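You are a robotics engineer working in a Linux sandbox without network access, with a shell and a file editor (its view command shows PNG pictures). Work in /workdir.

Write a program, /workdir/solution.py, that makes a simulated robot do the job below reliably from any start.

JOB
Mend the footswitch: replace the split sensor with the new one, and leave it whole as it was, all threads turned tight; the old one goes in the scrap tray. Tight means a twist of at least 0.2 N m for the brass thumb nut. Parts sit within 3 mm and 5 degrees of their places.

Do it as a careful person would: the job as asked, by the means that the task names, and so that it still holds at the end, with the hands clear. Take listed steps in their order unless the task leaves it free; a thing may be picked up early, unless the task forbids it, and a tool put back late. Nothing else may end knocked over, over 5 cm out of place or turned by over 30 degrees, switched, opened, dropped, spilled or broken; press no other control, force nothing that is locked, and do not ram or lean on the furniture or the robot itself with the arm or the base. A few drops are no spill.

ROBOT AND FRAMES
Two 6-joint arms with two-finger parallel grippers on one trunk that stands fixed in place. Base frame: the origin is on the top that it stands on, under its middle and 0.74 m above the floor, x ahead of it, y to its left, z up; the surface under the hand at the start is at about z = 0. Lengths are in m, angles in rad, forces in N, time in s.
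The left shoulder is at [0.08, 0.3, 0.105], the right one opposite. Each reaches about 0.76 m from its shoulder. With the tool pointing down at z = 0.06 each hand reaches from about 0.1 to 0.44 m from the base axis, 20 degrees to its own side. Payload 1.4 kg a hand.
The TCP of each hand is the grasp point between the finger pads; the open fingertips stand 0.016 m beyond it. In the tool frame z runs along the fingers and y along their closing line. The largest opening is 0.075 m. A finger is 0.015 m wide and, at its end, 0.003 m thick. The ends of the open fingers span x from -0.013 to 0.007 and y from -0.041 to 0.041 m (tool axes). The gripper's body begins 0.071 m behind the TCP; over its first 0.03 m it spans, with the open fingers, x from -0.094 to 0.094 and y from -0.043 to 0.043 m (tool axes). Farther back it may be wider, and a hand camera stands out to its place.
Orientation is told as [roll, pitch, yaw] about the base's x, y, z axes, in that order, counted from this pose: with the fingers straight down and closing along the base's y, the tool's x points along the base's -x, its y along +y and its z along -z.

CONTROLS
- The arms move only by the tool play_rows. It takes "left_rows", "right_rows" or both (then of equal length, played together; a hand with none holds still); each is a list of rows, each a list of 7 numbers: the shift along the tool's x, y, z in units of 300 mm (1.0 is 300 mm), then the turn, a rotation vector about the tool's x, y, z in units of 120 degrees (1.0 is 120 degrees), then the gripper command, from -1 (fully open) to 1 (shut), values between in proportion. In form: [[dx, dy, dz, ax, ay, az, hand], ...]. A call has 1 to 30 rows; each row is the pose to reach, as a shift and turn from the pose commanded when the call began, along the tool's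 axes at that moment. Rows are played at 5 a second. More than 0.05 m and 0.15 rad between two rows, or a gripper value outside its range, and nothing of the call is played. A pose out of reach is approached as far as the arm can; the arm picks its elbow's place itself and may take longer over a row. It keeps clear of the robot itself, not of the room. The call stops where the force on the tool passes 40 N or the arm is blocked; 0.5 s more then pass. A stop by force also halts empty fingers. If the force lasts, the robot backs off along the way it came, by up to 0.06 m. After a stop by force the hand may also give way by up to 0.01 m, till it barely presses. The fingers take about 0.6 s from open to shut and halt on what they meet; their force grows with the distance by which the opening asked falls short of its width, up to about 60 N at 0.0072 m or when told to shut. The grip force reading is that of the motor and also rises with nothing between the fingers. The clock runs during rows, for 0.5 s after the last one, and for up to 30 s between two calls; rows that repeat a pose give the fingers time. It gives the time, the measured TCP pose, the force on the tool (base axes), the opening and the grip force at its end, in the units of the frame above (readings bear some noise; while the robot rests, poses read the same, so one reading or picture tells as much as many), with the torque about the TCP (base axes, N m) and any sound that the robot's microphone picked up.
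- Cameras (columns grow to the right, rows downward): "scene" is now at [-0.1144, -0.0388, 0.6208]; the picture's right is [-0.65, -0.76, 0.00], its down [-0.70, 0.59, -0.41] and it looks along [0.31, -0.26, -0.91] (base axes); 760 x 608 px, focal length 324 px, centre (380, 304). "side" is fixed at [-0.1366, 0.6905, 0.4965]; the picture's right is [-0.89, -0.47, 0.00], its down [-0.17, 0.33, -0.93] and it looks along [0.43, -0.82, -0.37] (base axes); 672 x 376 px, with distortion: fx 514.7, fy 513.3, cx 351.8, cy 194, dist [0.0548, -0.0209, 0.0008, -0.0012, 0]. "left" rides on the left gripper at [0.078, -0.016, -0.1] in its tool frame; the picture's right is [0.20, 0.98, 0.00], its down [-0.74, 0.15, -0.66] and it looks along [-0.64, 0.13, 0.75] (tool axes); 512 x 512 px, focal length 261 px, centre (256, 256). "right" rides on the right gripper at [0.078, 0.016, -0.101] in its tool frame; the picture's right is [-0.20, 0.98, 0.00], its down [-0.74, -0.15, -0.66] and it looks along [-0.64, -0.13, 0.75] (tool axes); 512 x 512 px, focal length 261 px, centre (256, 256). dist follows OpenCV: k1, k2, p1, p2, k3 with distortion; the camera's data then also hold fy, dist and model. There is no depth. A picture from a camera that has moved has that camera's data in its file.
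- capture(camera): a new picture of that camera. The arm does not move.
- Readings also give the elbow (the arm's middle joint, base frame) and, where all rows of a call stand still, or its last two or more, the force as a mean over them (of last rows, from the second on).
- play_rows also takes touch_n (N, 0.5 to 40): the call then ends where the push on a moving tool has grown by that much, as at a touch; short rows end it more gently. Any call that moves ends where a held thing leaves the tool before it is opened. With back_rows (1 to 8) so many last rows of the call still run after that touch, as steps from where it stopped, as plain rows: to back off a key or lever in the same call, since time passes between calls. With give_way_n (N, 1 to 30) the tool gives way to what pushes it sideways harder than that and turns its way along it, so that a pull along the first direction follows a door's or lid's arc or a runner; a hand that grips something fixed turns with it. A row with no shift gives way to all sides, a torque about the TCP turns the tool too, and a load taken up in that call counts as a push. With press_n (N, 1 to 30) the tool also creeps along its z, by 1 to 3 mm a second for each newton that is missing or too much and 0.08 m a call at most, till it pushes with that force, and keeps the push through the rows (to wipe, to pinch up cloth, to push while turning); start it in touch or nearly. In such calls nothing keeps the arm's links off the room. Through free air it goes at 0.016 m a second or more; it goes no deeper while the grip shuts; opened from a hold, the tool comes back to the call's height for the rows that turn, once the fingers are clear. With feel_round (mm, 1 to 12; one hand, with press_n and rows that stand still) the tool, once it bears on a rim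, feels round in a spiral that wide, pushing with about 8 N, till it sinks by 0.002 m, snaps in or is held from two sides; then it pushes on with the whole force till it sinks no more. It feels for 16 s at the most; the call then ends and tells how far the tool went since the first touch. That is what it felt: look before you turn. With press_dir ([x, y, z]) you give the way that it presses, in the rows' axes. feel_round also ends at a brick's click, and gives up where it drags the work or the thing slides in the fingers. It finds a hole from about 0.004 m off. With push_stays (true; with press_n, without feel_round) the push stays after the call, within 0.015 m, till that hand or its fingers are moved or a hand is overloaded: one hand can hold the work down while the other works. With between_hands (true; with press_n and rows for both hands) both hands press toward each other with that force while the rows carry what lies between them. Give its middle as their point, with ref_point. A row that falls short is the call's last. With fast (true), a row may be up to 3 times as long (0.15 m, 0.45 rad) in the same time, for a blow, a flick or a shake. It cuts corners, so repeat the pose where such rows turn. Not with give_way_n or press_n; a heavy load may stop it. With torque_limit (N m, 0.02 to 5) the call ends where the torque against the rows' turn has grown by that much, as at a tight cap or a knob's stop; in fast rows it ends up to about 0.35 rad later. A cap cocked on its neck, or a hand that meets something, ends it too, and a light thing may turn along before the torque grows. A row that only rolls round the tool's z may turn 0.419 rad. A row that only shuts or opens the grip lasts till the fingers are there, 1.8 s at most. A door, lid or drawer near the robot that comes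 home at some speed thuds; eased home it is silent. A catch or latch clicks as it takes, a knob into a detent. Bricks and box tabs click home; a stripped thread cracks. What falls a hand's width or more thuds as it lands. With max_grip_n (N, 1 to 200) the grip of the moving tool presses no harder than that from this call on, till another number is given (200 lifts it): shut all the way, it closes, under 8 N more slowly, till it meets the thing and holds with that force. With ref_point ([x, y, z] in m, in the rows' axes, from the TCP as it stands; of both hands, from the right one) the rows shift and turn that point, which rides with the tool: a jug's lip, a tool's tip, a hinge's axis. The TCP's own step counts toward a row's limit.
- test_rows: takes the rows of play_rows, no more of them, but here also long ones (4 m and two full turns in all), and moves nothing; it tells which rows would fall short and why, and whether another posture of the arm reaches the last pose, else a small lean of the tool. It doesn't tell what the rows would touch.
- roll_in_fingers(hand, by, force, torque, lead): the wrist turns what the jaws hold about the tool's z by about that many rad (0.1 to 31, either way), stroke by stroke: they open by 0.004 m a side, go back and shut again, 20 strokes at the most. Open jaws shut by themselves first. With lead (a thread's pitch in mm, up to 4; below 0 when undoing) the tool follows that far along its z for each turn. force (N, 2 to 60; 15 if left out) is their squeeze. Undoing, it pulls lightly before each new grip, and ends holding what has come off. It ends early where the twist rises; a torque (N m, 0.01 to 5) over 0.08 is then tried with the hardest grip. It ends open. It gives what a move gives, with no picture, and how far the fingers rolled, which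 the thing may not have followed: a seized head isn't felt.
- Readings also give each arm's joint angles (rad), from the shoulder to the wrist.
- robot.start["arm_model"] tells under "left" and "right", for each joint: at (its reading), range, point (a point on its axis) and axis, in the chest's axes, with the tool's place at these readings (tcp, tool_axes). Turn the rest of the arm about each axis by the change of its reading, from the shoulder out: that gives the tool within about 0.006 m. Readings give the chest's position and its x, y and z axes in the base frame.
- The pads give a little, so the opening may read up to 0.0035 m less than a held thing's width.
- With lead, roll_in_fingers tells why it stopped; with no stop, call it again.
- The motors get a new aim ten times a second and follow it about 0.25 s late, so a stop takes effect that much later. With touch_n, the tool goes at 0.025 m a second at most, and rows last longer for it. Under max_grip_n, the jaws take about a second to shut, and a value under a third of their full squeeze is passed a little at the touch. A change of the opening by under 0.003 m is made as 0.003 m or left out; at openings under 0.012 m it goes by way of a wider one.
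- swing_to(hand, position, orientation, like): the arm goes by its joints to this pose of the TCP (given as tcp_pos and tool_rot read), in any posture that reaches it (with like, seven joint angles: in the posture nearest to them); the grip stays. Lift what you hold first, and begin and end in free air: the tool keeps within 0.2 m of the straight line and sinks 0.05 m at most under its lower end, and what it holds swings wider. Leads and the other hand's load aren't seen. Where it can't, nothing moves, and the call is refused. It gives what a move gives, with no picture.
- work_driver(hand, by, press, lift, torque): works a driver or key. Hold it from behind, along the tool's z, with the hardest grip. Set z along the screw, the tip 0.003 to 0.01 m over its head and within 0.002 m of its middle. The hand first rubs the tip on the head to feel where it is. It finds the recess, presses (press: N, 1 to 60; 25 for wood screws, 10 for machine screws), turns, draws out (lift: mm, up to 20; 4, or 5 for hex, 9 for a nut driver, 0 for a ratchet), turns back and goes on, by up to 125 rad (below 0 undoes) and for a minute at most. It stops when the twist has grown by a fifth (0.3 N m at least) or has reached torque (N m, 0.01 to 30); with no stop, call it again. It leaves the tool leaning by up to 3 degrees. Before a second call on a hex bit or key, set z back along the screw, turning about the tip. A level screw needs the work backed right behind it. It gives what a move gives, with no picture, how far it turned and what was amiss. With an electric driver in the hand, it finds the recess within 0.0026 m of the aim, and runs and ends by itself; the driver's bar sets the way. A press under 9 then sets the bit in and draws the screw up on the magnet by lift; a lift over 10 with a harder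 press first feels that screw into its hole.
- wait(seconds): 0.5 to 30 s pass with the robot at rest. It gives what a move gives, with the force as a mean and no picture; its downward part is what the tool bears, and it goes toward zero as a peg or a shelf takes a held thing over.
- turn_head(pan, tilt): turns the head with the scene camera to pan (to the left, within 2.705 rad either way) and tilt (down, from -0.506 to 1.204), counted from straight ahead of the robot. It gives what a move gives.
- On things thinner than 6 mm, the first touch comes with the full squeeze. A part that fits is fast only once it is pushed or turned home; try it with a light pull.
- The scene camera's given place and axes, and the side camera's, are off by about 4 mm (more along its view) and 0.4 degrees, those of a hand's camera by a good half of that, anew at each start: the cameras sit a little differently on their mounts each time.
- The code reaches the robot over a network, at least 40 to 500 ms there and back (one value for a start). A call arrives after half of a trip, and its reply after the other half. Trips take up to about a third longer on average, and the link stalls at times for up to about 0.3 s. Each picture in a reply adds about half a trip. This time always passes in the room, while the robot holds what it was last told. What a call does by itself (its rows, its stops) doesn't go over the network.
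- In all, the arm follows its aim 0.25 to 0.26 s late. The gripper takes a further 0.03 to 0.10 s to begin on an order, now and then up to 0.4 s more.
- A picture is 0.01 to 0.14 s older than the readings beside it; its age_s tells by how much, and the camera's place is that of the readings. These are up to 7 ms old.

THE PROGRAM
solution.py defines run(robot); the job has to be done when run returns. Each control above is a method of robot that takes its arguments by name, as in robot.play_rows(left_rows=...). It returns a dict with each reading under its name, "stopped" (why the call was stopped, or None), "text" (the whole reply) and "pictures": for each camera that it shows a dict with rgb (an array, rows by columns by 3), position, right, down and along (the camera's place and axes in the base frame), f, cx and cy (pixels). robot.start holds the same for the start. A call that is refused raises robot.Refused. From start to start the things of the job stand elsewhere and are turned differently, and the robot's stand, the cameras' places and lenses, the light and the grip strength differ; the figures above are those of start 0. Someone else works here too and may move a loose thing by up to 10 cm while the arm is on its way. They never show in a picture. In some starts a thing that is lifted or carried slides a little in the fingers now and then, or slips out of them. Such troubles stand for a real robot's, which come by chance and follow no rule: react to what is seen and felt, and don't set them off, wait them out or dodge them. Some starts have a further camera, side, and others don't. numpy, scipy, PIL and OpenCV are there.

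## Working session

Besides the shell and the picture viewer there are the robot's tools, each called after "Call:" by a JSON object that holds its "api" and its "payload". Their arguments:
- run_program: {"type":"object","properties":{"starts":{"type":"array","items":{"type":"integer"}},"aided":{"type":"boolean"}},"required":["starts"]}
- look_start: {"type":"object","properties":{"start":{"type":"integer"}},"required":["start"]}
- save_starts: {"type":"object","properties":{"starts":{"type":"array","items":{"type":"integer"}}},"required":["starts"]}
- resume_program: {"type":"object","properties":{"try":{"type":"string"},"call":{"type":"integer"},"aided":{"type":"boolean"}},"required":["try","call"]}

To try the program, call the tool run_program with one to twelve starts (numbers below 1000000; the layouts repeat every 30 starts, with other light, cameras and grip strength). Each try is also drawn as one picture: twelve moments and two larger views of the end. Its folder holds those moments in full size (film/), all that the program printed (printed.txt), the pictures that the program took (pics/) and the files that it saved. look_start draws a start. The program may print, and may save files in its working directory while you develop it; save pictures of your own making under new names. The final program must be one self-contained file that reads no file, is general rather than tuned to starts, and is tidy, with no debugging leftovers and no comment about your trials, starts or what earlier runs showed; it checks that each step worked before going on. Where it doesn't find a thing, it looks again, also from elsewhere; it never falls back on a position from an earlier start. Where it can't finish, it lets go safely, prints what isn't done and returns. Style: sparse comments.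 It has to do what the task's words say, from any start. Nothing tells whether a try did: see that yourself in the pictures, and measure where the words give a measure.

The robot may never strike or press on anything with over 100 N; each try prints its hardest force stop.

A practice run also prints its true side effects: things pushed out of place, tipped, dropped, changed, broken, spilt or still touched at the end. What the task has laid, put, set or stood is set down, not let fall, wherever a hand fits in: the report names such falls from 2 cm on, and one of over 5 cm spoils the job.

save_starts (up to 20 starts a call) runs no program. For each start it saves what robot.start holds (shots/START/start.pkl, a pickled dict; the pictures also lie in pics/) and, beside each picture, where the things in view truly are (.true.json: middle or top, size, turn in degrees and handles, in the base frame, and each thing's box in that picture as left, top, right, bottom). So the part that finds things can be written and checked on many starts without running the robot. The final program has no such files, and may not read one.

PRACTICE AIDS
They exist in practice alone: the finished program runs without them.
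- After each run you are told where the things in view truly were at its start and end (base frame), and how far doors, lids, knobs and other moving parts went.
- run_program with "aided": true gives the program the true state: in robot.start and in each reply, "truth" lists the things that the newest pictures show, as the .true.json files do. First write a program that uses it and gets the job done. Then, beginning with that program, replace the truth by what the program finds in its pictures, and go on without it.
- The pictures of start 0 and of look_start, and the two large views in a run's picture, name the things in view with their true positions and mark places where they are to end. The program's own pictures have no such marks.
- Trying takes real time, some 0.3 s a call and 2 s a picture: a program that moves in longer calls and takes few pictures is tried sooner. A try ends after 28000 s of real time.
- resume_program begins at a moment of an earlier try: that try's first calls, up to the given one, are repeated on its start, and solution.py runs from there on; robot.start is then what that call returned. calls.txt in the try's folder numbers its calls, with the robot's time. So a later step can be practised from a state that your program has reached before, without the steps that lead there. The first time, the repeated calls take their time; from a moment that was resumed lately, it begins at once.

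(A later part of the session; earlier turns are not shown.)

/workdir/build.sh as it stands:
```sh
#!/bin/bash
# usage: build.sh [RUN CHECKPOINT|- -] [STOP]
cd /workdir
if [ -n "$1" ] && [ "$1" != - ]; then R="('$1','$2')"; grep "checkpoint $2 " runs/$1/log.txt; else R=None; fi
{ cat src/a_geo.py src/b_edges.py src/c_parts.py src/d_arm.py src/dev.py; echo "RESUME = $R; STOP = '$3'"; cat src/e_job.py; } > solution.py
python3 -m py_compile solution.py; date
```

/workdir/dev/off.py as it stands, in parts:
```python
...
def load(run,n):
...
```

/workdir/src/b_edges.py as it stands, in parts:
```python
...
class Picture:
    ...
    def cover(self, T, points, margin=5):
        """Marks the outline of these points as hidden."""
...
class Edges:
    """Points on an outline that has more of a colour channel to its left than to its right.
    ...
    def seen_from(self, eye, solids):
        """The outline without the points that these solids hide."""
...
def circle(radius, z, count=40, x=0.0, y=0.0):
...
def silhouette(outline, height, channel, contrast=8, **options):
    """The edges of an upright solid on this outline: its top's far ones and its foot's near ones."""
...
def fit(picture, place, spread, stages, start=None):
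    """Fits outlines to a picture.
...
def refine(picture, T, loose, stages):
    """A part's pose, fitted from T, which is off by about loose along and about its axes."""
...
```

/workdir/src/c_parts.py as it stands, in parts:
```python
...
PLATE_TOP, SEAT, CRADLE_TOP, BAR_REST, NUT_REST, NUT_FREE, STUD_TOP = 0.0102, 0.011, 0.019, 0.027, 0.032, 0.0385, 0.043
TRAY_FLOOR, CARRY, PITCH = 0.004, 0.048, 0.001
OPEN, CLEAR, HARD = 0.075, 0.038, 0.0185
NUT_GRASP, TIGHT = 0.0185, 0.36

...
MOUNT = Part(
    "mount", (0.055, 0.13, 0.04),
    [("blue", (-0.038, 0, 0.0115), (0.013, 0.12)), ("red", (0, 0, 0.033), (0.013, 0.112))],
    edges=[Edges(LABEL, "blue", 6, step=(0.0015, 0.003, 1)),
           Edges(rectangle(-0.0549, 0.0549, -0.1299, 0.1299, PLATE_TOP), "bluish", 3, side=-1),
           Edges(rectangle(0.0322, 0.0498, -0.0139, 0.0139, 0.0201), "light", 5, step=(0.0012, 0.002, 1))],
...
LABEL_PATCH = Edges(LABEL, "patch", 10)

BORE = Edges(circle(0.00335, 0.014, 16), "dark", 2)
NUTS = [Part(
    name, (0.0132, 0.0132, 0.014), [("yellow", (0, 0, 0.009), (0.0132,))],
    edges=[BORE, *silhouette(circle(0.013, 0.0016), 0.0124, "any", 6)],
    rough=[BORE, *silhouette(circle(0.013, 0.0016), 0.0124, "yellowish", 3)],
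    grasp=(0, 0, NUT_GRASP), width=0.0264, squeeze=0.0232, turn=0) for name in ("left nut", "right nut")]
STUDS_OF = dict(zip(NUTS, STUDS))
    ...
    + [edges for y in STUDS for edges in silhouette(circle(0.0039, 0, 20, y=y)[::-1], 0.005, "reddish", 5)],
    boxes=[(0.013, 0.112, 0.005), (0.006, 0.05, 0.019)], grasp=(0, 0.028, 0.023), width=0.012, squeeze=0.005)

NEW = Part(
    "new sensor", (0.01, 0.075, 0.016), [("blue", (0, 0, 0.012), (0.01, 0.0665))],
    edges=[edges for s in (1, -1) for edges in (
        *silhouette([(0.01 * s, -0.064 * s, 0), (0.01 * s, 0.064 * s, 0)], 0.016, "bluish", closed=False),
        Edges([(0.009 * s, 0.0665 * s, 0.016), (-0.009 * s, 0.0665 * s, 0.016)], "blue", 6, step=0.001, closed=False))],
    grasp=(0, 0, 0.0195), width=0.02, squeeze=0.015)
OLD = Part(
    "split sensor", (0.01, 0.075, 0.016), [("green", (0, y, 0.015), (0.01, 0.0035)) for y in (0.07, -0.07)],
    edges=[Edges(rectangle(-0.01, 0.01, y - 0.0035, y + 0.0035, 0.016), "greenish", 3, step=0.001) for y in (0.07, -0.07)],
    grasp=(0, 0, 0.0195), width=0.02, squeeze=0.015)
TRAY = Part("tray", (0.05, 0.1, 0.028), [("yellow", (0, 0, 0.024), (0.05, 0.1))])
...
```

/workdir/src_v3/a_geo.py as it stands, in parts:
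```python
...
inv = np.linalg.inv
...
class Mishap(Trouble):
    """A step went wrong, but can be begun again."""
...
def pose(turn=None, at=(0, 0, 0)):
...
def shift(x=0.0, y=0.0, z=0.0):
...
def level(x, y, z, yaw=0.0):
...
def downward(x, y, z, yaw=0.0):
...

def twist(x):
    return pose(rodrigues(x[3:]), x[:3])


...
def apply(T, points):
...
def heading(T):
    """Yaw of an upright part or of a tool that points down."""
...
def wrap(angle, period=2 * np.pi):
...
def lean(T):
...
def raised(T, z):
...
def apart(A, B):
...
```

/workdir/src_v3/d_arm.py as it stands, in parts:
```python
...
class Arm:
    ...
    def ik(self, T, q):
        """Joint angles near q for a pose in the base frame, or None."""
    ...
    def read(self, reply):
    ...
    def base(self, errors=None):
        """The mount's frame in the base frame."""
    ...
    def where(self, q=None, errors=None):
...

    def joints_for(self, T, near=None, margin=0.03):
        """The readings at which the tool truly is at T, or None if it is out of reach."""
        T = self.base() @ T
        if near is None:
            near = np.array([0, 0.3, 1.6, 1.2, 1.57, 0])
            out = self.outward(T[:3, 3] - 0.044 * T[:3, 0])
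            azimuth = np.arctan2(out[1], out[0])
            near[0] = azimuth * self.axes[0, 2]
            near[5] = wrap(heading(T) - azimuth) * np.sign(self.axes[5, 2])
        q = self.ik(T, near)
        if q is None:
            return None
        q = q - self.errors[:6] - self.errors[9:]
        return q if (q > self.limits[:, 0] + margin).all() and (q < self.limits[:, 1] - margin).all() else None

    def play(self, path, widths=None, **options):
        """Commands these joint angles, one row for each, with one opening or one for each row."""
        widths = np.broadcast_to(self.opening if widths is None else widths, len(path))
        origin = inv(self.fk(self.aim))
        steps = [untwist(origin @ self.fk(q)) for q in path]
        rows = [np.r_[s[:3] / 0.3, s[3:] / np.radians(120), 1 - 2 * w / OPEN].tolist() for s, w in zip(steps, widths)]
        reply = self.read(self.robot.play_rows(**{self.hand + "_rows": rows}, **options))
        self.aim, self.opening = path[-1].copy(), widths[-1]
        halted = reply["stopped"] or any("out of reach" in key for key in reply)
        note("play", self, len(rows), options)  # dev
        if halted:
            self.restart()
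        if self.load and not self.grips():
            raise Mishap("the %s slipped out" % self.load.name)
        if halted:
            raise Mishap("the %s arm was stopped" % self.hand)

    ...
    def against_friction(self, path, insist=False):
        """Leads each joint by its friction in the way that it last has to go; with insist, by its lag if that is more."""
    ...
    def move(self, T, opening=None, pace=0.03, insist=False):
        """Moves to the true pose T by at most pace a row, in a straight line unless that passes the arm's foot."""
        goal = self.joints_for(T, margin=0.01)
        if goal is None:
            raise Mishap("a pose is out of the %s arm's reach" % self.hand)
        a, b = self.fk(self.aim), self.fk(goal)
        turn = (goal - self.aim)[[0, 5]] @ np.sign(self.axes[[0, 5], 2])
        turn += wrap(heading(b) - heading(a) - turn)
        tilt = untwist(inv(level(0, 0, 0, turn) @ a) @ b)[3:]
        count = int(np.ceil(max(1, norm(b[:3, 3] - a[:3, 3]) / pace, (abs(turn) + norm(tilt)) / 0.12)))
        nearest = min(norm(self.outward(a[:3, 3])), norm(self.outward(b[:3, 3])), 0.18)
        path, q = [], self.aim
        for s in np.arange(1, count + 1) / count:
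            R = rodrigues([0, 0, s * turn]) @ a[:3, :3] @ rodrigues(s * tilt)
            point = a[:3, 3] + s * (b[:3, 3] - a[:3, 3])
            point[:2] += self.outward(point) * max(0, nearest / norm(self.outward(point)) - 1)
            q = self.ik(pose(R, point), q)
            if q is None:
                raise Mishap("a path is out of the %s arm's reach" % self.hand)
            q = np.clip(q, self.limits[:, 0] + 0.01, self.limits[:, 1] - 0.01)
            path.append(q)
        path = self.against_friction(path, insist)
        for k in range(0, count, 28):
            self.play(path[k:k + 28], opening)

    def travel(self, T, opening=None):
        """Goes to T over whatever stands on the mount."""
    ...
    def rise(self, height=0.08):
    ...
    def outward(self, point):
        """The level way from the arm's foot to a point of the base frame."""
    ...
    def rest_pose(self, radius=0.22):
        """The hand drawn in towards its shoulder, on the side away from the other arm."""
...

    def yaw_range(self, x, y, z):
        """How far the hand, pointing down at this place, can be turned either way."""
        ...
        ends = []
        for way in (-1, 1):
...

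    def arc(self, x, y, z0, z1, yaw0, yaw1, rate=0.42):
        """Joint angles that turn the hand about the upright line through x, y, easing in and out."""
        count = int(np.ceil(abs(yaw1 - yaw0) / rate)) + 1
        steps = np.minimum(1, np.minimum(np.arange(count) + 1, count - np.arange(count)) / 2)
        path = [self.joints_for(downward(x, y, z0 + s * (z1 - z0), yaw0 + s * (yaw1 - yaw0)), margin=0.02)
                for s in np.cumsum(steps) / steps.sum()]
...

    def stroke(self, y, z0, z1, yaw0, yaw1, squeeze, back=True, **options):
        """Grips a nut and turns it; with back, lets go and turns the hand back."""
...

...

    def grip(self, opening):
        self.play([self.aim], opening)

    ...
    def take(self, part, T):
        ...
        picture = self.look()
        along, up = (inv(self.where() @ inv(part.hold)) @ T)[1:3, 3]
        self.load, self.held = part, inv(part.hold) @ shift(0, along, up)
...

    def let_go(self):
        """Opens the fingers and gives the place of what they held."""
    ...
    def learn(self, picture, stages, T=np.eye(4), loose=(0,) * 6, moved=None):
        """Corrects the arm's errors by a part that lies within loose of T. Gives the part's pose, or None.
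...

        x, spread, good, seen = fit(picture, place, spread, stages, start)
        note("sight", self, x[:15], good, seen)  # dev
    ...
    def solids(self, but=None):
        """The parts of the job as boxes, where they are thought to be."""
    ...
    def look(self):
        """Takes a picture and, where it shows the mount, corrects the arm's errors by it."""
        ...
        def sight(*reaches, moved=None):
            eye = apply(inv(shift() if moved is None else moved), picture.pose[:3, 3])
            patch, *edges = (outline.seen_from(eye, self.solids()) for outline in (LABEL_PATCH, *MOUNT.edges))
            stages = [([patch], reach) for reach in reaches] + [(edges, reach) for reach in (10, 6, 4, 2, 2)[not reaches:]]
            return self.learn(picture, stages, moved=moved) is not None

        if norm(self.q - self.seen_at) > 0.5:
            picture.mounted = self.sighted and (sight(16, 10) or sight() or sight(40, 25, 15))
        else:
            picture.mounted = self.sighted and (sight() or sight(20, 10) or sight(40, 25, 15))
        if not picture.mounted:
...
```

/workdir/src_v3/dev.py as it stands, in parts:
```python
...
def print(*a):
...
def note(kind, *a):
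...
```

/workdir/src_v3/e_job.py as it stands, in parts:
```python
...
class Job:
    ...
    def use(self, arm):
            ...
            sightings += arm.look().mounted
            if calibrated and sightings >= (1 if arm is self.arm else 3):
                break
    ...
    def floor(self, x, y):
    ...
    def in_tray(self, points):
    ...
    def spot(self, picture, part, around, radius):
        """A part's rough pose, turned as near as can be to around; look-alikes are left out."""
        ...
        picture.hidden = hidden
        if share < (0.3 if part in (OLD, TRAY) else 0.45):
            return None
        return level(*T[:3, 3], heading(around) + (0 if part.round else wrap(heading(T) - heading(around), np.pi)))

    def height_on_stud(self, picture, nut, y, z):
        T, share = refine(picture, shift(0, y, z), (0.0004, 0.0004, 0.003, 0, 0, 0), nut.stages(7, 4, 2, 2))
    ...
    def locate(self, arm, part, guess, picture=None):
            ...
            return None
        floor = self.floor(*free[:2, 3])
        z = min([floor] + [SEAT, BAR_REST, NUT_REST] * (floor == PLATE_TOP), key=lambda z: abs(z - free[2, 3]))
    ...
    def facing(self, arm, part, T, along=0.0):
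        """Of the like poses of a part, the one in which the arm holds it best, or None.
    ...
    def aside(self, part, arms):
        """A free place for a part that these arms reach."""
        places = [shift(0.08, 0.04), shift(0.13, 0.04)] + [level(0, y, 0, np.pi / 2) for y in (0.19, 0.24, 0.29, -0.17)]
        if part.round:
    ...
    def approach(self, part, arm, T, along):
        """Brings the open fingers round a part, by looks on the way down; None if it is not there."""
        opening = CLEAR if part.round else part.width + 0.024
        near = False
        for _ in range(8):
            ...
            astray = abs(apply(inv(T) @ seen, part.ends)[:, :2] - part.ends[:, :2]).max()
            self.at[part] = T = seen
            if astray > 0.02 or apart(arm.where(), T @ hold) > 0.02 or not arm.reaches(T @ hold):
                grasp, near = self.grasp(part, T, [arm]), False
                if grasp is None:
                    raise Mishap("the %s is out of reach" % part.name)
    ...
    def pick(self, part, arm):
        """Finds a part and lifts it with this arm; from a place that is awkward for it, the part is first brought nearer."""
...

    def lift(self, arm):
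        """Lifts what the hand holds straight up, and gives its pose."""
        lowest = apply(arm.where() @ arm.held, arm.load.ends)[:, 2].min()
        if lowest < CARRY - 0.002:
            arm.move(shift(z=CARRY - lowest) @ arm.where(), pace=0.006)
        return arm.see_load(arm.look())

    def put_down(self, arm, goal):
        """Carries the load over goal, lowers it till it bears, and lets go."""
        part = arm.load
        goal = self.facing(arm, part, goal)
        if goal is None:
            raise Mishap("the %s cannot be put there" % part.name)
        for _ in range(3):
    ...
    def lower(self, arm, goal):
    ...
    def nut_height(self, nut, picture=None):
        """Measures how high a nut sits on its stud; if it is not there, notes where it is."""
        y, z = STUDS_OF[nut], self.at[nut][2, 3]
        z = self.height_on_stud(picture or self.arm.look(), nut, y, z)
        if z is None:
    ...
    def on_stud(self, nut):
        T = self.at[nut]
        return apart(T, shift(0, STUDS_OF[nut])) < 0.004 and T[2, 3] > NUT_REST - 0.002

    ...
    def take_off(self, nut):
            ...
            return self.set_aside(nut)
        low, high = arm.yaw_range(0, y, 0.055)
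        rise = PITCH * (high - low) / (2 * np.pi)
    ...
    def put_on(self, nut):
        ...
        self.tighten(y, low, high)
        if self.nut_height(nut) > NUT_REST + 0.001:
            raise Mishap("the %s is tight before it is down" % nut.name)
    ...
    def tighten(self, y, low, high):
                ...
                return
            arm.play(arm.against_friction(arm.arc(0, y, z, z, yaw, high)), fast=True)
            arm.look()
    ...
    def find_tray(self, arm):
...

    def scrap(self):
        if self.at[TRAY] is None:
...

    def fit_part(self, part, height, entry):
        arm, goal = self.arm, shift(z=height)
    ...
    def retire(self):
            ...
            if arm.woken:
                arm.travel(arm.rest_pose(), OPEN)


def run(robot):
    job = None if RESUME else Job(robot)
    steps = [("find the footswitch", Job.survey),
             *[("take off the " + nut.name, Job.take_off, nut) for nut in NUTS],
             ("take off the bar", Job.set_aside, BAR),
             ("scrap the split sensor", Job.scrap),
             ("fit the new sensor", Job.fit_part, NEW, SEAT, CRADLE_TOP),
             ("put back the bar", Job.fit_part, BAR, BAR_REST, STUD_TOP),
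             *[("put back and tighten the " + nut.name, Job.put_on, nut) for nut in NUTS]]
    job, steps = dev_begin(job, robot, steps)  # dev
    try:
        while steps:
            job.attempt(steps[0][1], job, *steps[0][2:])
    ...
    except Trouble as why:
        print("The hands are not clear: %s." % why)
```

```bash
cd /workdir; cat > dev/sub.py <<'E'
def sub(f,a,b):
    f='/workdir/src/'+f+'.py'; s=open(f).read(); assert s.count(a)==1,(f,s.count(a),a); open(f,'w').write(s.replace(a,b))
def between(f,a,z,b):
    f='/workdir/src/'+f+'.py'; s=open(f).read(); assert s.count(a)==1,(f,s.count(a),a); i=s.index(a); j=s.index(z,i+1) if z else len(s); open(f,'w').write(s[:i]+b+s[j:])
E
python3 - <<'E'
exec(open('/workdir/dev/sub.py').read())
sub('c_parts','NUT_GRASP, TIGHT = 0.0185, 0.36','NUT_GRASP, TIGHT = 0.02, 0.36')
sub('c_parts','''BORE = Edges(circle(0.00335, 0.014, 16), "dark", 2)''','''NUT_TOP = [Edges(circle(0.00335, 0.014, 16), "dark", 2), Edges(circle(0.0125, 0.014), "dark", 3, side=1)]''')
sub('c_parts','''edges=[BORE, *silhouette(circle(0.013, 0.0016), 0.0124, "any", 6)]''','''edges=NUT_TOP + silhouette(circle(0.013, 0.0016), 0.0124, "any", 6)''')
sub('c_parts','''rough=[BORE, *silhouette(circle(0.013, 0.0016), 0.0124, "yellowish", 3)]''','''rough=NUT_TOP + silhouette(circle(0.013, 0.0016), 0.0124, "yellowish", 3)''')
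sub('c_parts','grasp=(0, 0.028, 0.023)','grasp=(0, 0.028, 0.0255)')

sub('d_arm','goal = self.joints_for(T, margin=0.01)','goal = self.joints_for(T, margin=-0.06)')
between('d_arm','    def stroke(','    def twist(','''    def way_back(self, y, z, yaw0, yaw1):
        """Joint angles that turn the open hand back round a nut, hopping over the bar."""
        high = z + 0.0035
        return self.arc(y, z, high, yaw0, yaw0) + self.arc(y, high, high, yaw0, yaw1) + self.arc(y, high, z, yaw1, yaw1)

    def stroke(self, y, z0, z1, yaw0, yaw1, squeeze, back=True):
        """Grips a nut and turns it; with back, lets go and turns the hand back."""
        path = self.arc(y, z0, z1, yaw0, yaw1)
        count = len(path)
        path = self.against_friction(path + (self.way_back(y, z1, yaw1, yaw0) if back else []))
        path = [self.aim] + path[:count] + [path[count - 1]] * 2 * back + path[count:]
        self.play(path, [squeeze if k <= count + 1 else CLEAR for k in range(len(path))], fast=True)
        if apart(self.where(), shift(0, y)) > 0.007 or (back and abs(self.twist()) > 0.35):
            raise Mishap("the %s hand caught on something" % self.hand)

''')
sub('d_arm','''    def arc(self, x, y, z0, z1, yaw0, yaw1, rate=0.42):
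        """Joint angles that turn the hand about the upright line through x, y, easing in and out."""
        count = int(np.ceil(abs(yaw1 - yaw0) / rate)) + 1''','''    def arc(self, y, z0, z1, yaw0, yaw1):
        """Joint angles that turn the hand about the stud at y, easing in and out."""
        count = int(np.ceil(abs(yaw1 - yaw0) / 0.42)) + 1''')
sub('d_arm','path = [self.joints_for(downward(x, y, z0 + s','path = [self.joints_for(downward(0, y, z0 + s')
between('d_arm','    def yaw_range(','    def arc(','''    def yaw_range(self, y):
        """How far the hand can be turned either way over the stud at y."""
        out = self.outward(apply(self.base(), [0, y, 0]))
        middle = np.arctan2(out[1], out[0]) - heading(self.base())
        ends = []
        for way in (-1, 1):
            turn = 1.0
            while turn < 2.2 and self.joints_for(downward(0, y, 0.055, middle + way * (turn + 0.05)), 0.05) is not None:
                turn += 0.05
            ends.append(middle + way * turn)
        return ends

''')
between('d_arm','    def joints_for(','    def play(','''    def joints_for(self, T, margin=0.03):
        """The readings at which the tool truly is at T, or None if it is out of reach."""
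        T = self.base() @ T
        out = self.outward(T[:3, 3] - 0.044 * T[:3, 0])
        azimuth = np.arctan2(out[1], out[0])
        roll = wrap(heading(T) - azimuth) * np.sign(self.axes[5, 2])
        q = self.ik(T, np.array([azimuth * self.axes[0, 2], 0.3, 1.6, 1.2, 1.57, roll]))
        if q is None:
            return None
        q = q - self.errors[:6] - self.errors[9:]
        return q if (q > self.limits[:, 0] + margin).all() and (q < self.limits[:, 1] - margin).all() else None

''')
between('d_arm','        along, up = (inv(self.where()','    def let_go(','''        lay = inv(self.where() @ inv(part.hold)) @ T
        self.load = part
        self.held = inv(part.hold) @ twist([0, lay[1, 3], lay[2, 3], np.arctan2(-lay[1, 2], lay[2, 2]), 0, 0])
        return self.see_load(picture, (0.001, 0.002, 0.0003, 0.003, 0.003, 0) if part.round else
                             (0.001, 0.002, 0.001, 0.01, 0.01, 0.01))

    def see_load(self, picture, loose=(0.0005, 0.001, 0.0001, 0.001, 0.001, 0.002)):
        """Measures how the part lies in the fingers, and gives its pose. While it is carried it may have slid."""
        part, tool = self.load, self.where()
        T, share = refine(picture, tool @ self.held, loose, part.stages(5, 3, 2, 2))
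        if T[2, 3] > CARRY - 0.006:
            slid, better = refine(picture, tool @ self.held, (0.001, 0.003 if part.round else 0.005, 0.004, 0.1, 0.01, 0.01),
                                  part.stages(14, 9, 5, 3, 2, 2))
            if better > share + 0.15:
                T, share = slid, better
        if share > 0.35:
            self.held = inv(tool) @ T
        note("  held", inv(part.hold @ self.held), round(share, 2), tool @ self.held)  # dev
        return tool @ self.held

''')
between('d_arm','        x, spread, good, seen = fit(picture, place, spread, stages, start)','            return None\n        self.errors +=','''        # Few edges tell the place along the mount, so the fit is begun from three.
        fits = [fit(picture, place, spread, stages, start + along * np.eye(21)[7]) for along in (0, 0.006, -0.006)]
        x, spread, good, seen = max(fits, key=lambda f: f[2] - 0.3 * f[0] @ np.linalg.solve(spread, f[0]))
        note("sight", self, x[:15], good, seen)  # dev
        if good < max(40, (0.4 if moved is None else 0.55) * seen):
''')
between('d_arm','            patch, *edges = (outline','            return self.learn(picture, stages, moved','''            patch, label, plate, box = (edges.seen_from(eye, self.solids()) for edges in (LABEL_PATCH, *MOUNT.edges))
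            stages = [([patch, box][:1 + (reach <= 10)], reach) for reach in reaches]
            stages += [([label, box], 6)] + [([label, plate, box], reach) for reach in (3, 2, 2)]
''')
sub('d_arm','sight(16, 10) or sight() or sight(40, 25, 15))','sight(16, 10) or sight() or sight(40, 25, 15, 10))')
sub('d_arm','sight() or sight(20, 10) or sight(40, 25, 15))','sight() or sight(16, 10) or sight(40, 25, 15, 10))')

sub('e_job','if calibrated and sightings >= (1 if arm is self.arm else 3):','if calibrated and sightings >= 3:')
sub('e_job','if share < (0.3 if part in (OLD, TRAY) else 0.45):','if share < {OLD: 0.22, TRAY: 0.3}.get(part, 0.45):')
between('e_job','    def height_on_stud(','        floor = self.floor(*free','''    def height_on_stud(self, picture, nut, z):
        T, share = refine(picture, shift(0, STUDS_OF[nut], z), (0.001, 0.001, 0.003, 0, 0, 0), nut.stages(7, 4, 2, 2))
        return T[2, 3] if share > 0.4 and NUT_REST - 0.002 < T[2, 3] < NUT_FREE + 0.002 else None

    def locate(self, arm, part, guess):
        """A part's pose as the hand's camera sees it near guess, or None."""
        picture = arm.look()
        T = self.spot(picture, part, guess, 0.025)
        if T is None or apart(T, guess) > 0.02:
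            T = self.spot(picture, part, guess, 0.12)
        if T is None:
            return None
        spin = 0 if part.round else 0.05
        ray = apply(T, (0, 0, part.patches[0][1][2])) - picture.pose[:3, 3]
        free, share = None, 0.2
        for z in [T[2, 3]] + [z for z in (0.003, 0.018, 0.034) if abs(z - T[2, 3]) > 0.007]:
            other, more = refine(picture, shift(*ray * (z - T[2, 3]) / ray[2]) @ T,
                                 (0.006, 0.006, 0.012, 0.08, 0.08 if part.round else 0.02, spin),
                                 part.stages(12, 8, 5, 3, 2, 2))
            if more > share + 0.1:
                free, share = other, more
            if share > 0.55:
                break
        if free is None:
            return None
        if part.round and apart(free, shift(0, STUDS_OF[part])) < 0.005:
            z = self.height_on_stud(picture, part, free[2, 3])
            if z:
                return level(0, STUDS_OF[part], z, heading(guess))
''')
sub('e_job','for y in (0.19, 0.24, 0.29, -0.17)]','for y in (0.19, 0.24, 0.29, -0.17)]')
sub('e_job','places = [shift(0.08, 0.04), shift(0.13, 0.04)]','places = [shift(0.085, 0.04), shift(0.135, 0.04)]')
sub('e_job','''        opening = CLEAR if part.round else part.width + 0.024
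''','''        opening = part.width + (0.024 if part in (NEW, OLD) else 0.012)
''')
sub('e_job','''            self.at[part] = T = seen
            if astray''','''            self.at[part] = T = seen
            if part.round and self.on_stud(part):
                raise Mishap("the %s is on its stud" % part.name)
            if astray''')
between('e_job','    def lift(','    def put_down(','''    def lift(self, arm):
        """Lifts what the hand holds straight up, unless it is fast to something, and gives its pose."""
        part, start = arm.load, arm.where()
        height = CARRY - apply(start @ arm.held, part.ends)[:, 2].min()
        for z in [0.008] * (height > 0.012) + [height] * (height > 0.002):
            arm.move(shift(z=z) @ start, pace=0.006)
            if arm.pull() > 7:
                arm.move(start, pace=0.006)
                self.at[part] = arm.let_go()
                raise Mishap("the %s does not come free" % part.name)
        return arm.see_load(arm.look())

''')
sub('d_arm','''    def grip(self, opening):''','''    def pull(self):
        return -self.reply[self.hand + "_wrist_force"][2]

    def grip(self, opening):''')
sub('e_job','''        z = self.height_on_stud(picture or self.arm.look(), nut, y, z)''','''        z = self.height_on_stud(picture or self.arm.look(), nut, z)''')
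sub('e_job','''return apart(T, shift(0, STUDS_OF[nut])) < 0.004 and T[2, 3] > NUT_REST - 0.002''','''return apart(T, shift(0, STUDS_OF[nut])) < 0.003 and NUT_REST - 0.002 < T[2, 3] < NUT_FREE + 0.002 and lean(T) < 0.1''')
s=open('/workdir/src/e_job.py').read().replace('arm.yaw_range(0, y, 0.055)','arm.yaw_range(y)'); open('/workdir/src/e_job.py','w').write(s)
sub('e_job','if self.nut_height(nut) > NUT_REST + 0.001:','if self.nut_height(nut) > NUT_REST + 0.002:')
sub('e_job','arm.arc(0, y, z, z, yaw, high)), fast=True)','arm.way_back(y, z, yaw, high)), fast=True)')
between('e_job','    def scrap(','    def fit_part(','''    def over_tray(self, arm):
        """Carries the load over the tray's middle, and gives its place in the tray."""
        for _ in range(5):
            goal = self.facing(arm, arm.load, raised(self.at[TRAY], TRAY_FLOOR))
            if goal is None:
                break
            arm.travel(raised(goal, CARRY) @ inv(arm.held))
            picture = arm.look()
            arm.see_load(picture)
            picture.cover(inv(arm.eye) @ arm.held, arm.load.corners)
            tray = self.spot(picture, TRAY, raised(goal, 0), 0.12)
            if tray is None:
                self.find_tray(arm)
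                continue
            self.at[TRAY] = tray
            if apart(tray, goal) < 0.012 and abs(wrap(heading(tray) - heading(goal))) < 0.15:
                return raised(tray, TRAY_FLOOR)
        raise Mishap("the hand does not get over the scrap tray")

    def scrap(self):
        if self.at[TRAY] is None:
            self.find_tray(self.arm)
        arm = next((arm for arm in self.arms if self.facing(arm, OLD, self.at[TRAY]) is not None), None)
        if arm is None:
            self.at[TRAY] = None
            raise Mishap("the scrap tray is out of reach")
        if not self.in_tray(apply(self.at[OLD], OLD.ends)):
            self.pick(OLD, arm)
            self.lower(arm, self.over_tray(arm))
        T = self.locate(arm, OLD, self.at[OLD])
        if T is not None:
            self.at[OLD] = T
        if not self.in_tray(apply(self.at[OLD], OLD.ends)):
            raise Mishap("the split sensor is not in the tray")

''')
sub('e_job','''                arm.travel(arm.rest_pose(), OPEN)

''','''                arm.travel(arm.rest_pose(), OPEN)

    def release(self):
        """Sets down what is held right where it is, and lifts the hands."""
        for arm in self.arms:
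            with contextlib.suppress(Trouble, self.robot.Refused):
                if arm.load:
                    T = arm.where() @ arm.held
                    self.lower(arm, raised(T, self.floor(*T[:2, 3])))
            with contextlib.suppress(Trouble, self.robot.Refused):
                arm.load = None
                arm.grip(max(CLEAR, arm.width))
                arm.rise(0.12)

''')
sub('e_job','''        print("The hands are not clear: %s." % why)''','''        job.release()
        print("The hands may not be clear: %s." % why)''')
E
./build.sh - - ; sed -n '/def locate/,/def search/p' src/e_job.py
```

```text
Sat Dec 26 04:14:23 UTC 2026
    def locate(self, arm, part, guess):
        """A part's pose as the hand's camera sees it near guess, or None."""
        picture = arm.look()
        T = self.spot(picture, part, guess, 0.025)
        if T is None or apart(T, guess) > 0.02:
            T = self.spot(picture, part, guess, 0.12)
        if T is None:
            return None
        spin = 0 if part.round else 0.05
        ray = apply(T, (0, 0, part.patches[0][1][2])) - picture.pose[:3, 3]
        free, share = None, 0.2
        for z in [T[2, 3]] + [z for z in (0.003, 0.018, 0.034) if abs(z - T[2, 3]) > 0.007]:
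            other, more = refine(picture, shift(*ray * (z - T[2, 3]) / ray[2]) @ T,
                                 (0.006, 0.006, 0.012, 0.08, 0.08 if part.round else 0.02, spin),
                                 part.stages(12, 8, 5, 3, 2, 2))
            if more > share + 0.1:
                free, share = other, more
            if share > 0.55:
                break
        if free is None:
            return None
        if part.round and apart(free, shift(0, STUDS_OF[part])) < 0.005:
            z = self.height_on_stud(picture, part, free[2, 3])
            if z:
                return level(0, STUDS_OF[part], z, heading(guess))
        floor = self.floor(*free[:2, 3])
        z = min([floor] + [SEAT, BAR_REST, NUT_REST] * (floor == PLATE_TOP), key=lambda z: abs(z - free[2, 3]))
        if not picture.mounted and part is NEW and lean(free) < 0.12:
            flat = arm.learn(picture, part.stages(12, 8, 5, 3, 2, 2), flattened(T, z), (0.01, 0.01, 0, 0, 0, 0.05))
            return free if flat is None else flat
        if abs(z - free[2, 3]) < 0.004 and lean(free) < 0.1:
            flat, flat_share = refine(picture, flattened(free, z), (0.004, 0.004, 0, 0, 0, spin), part.stages(6, 3, 2, 2))
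            if flat_share > 0.6 * share:
                return flat
        return free

    def search(self, part, arm):
```

```bash
cd /workdir; python3 -m pyflakes solution.py 2>&1 | head; grep -n "joints_for(" solution.py | cut -c1-150; grep -n "\.arc(\|way_back(" solution.py | cut -c1-160
```

```text
python3.13: No module named pyflakes
456:    def joints_for(self, T, margin=0.03):
505:        goal = self.joints_for(T, margin=-0.06)
565:        return all(self.joints_for(raised(T, z), margin=0.06) is not None for z in (T[2, 3], 0.08))
580:            while turn < 2.2 and self.joints_for(downward(0, y, 0.055, middle + way * (turn + 0.05)), 0.05) is not None:
589:        path = [self.joints_for(downward(0, y, z0 + s * (z1 - z0), yaw0 + s * (yaw1 - yaw0)), margin=0.02)
982:                cost = abs(arm.joints_for(like @ hold)[5]) + 0.5 * (turn > 0 and not part.round)
1021:                if arm.joints_for(tool) is None:
1106:            path = [arm.joints_for(T, margin=0) for T in ring]
595:    def way_back(self, y, z, yaw0, yaw1):
598:        return self.arc(y, z, high, yaw0, yaw0) + self.arc(y, high, high, yaw0, yaw1) + self.arc(y, high, z, yaw1, yaw1)
602:        path = self.arc(y, z0, z1, yaw0, yaw1)
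604:        path = self.against_friction(path + (self.way_back(y, z1, yaw1, yaw0) if back else []))
1252:            arm.play(arm.against_friction(arm.way_back(y, z, yaw, high)), fast=True)
```

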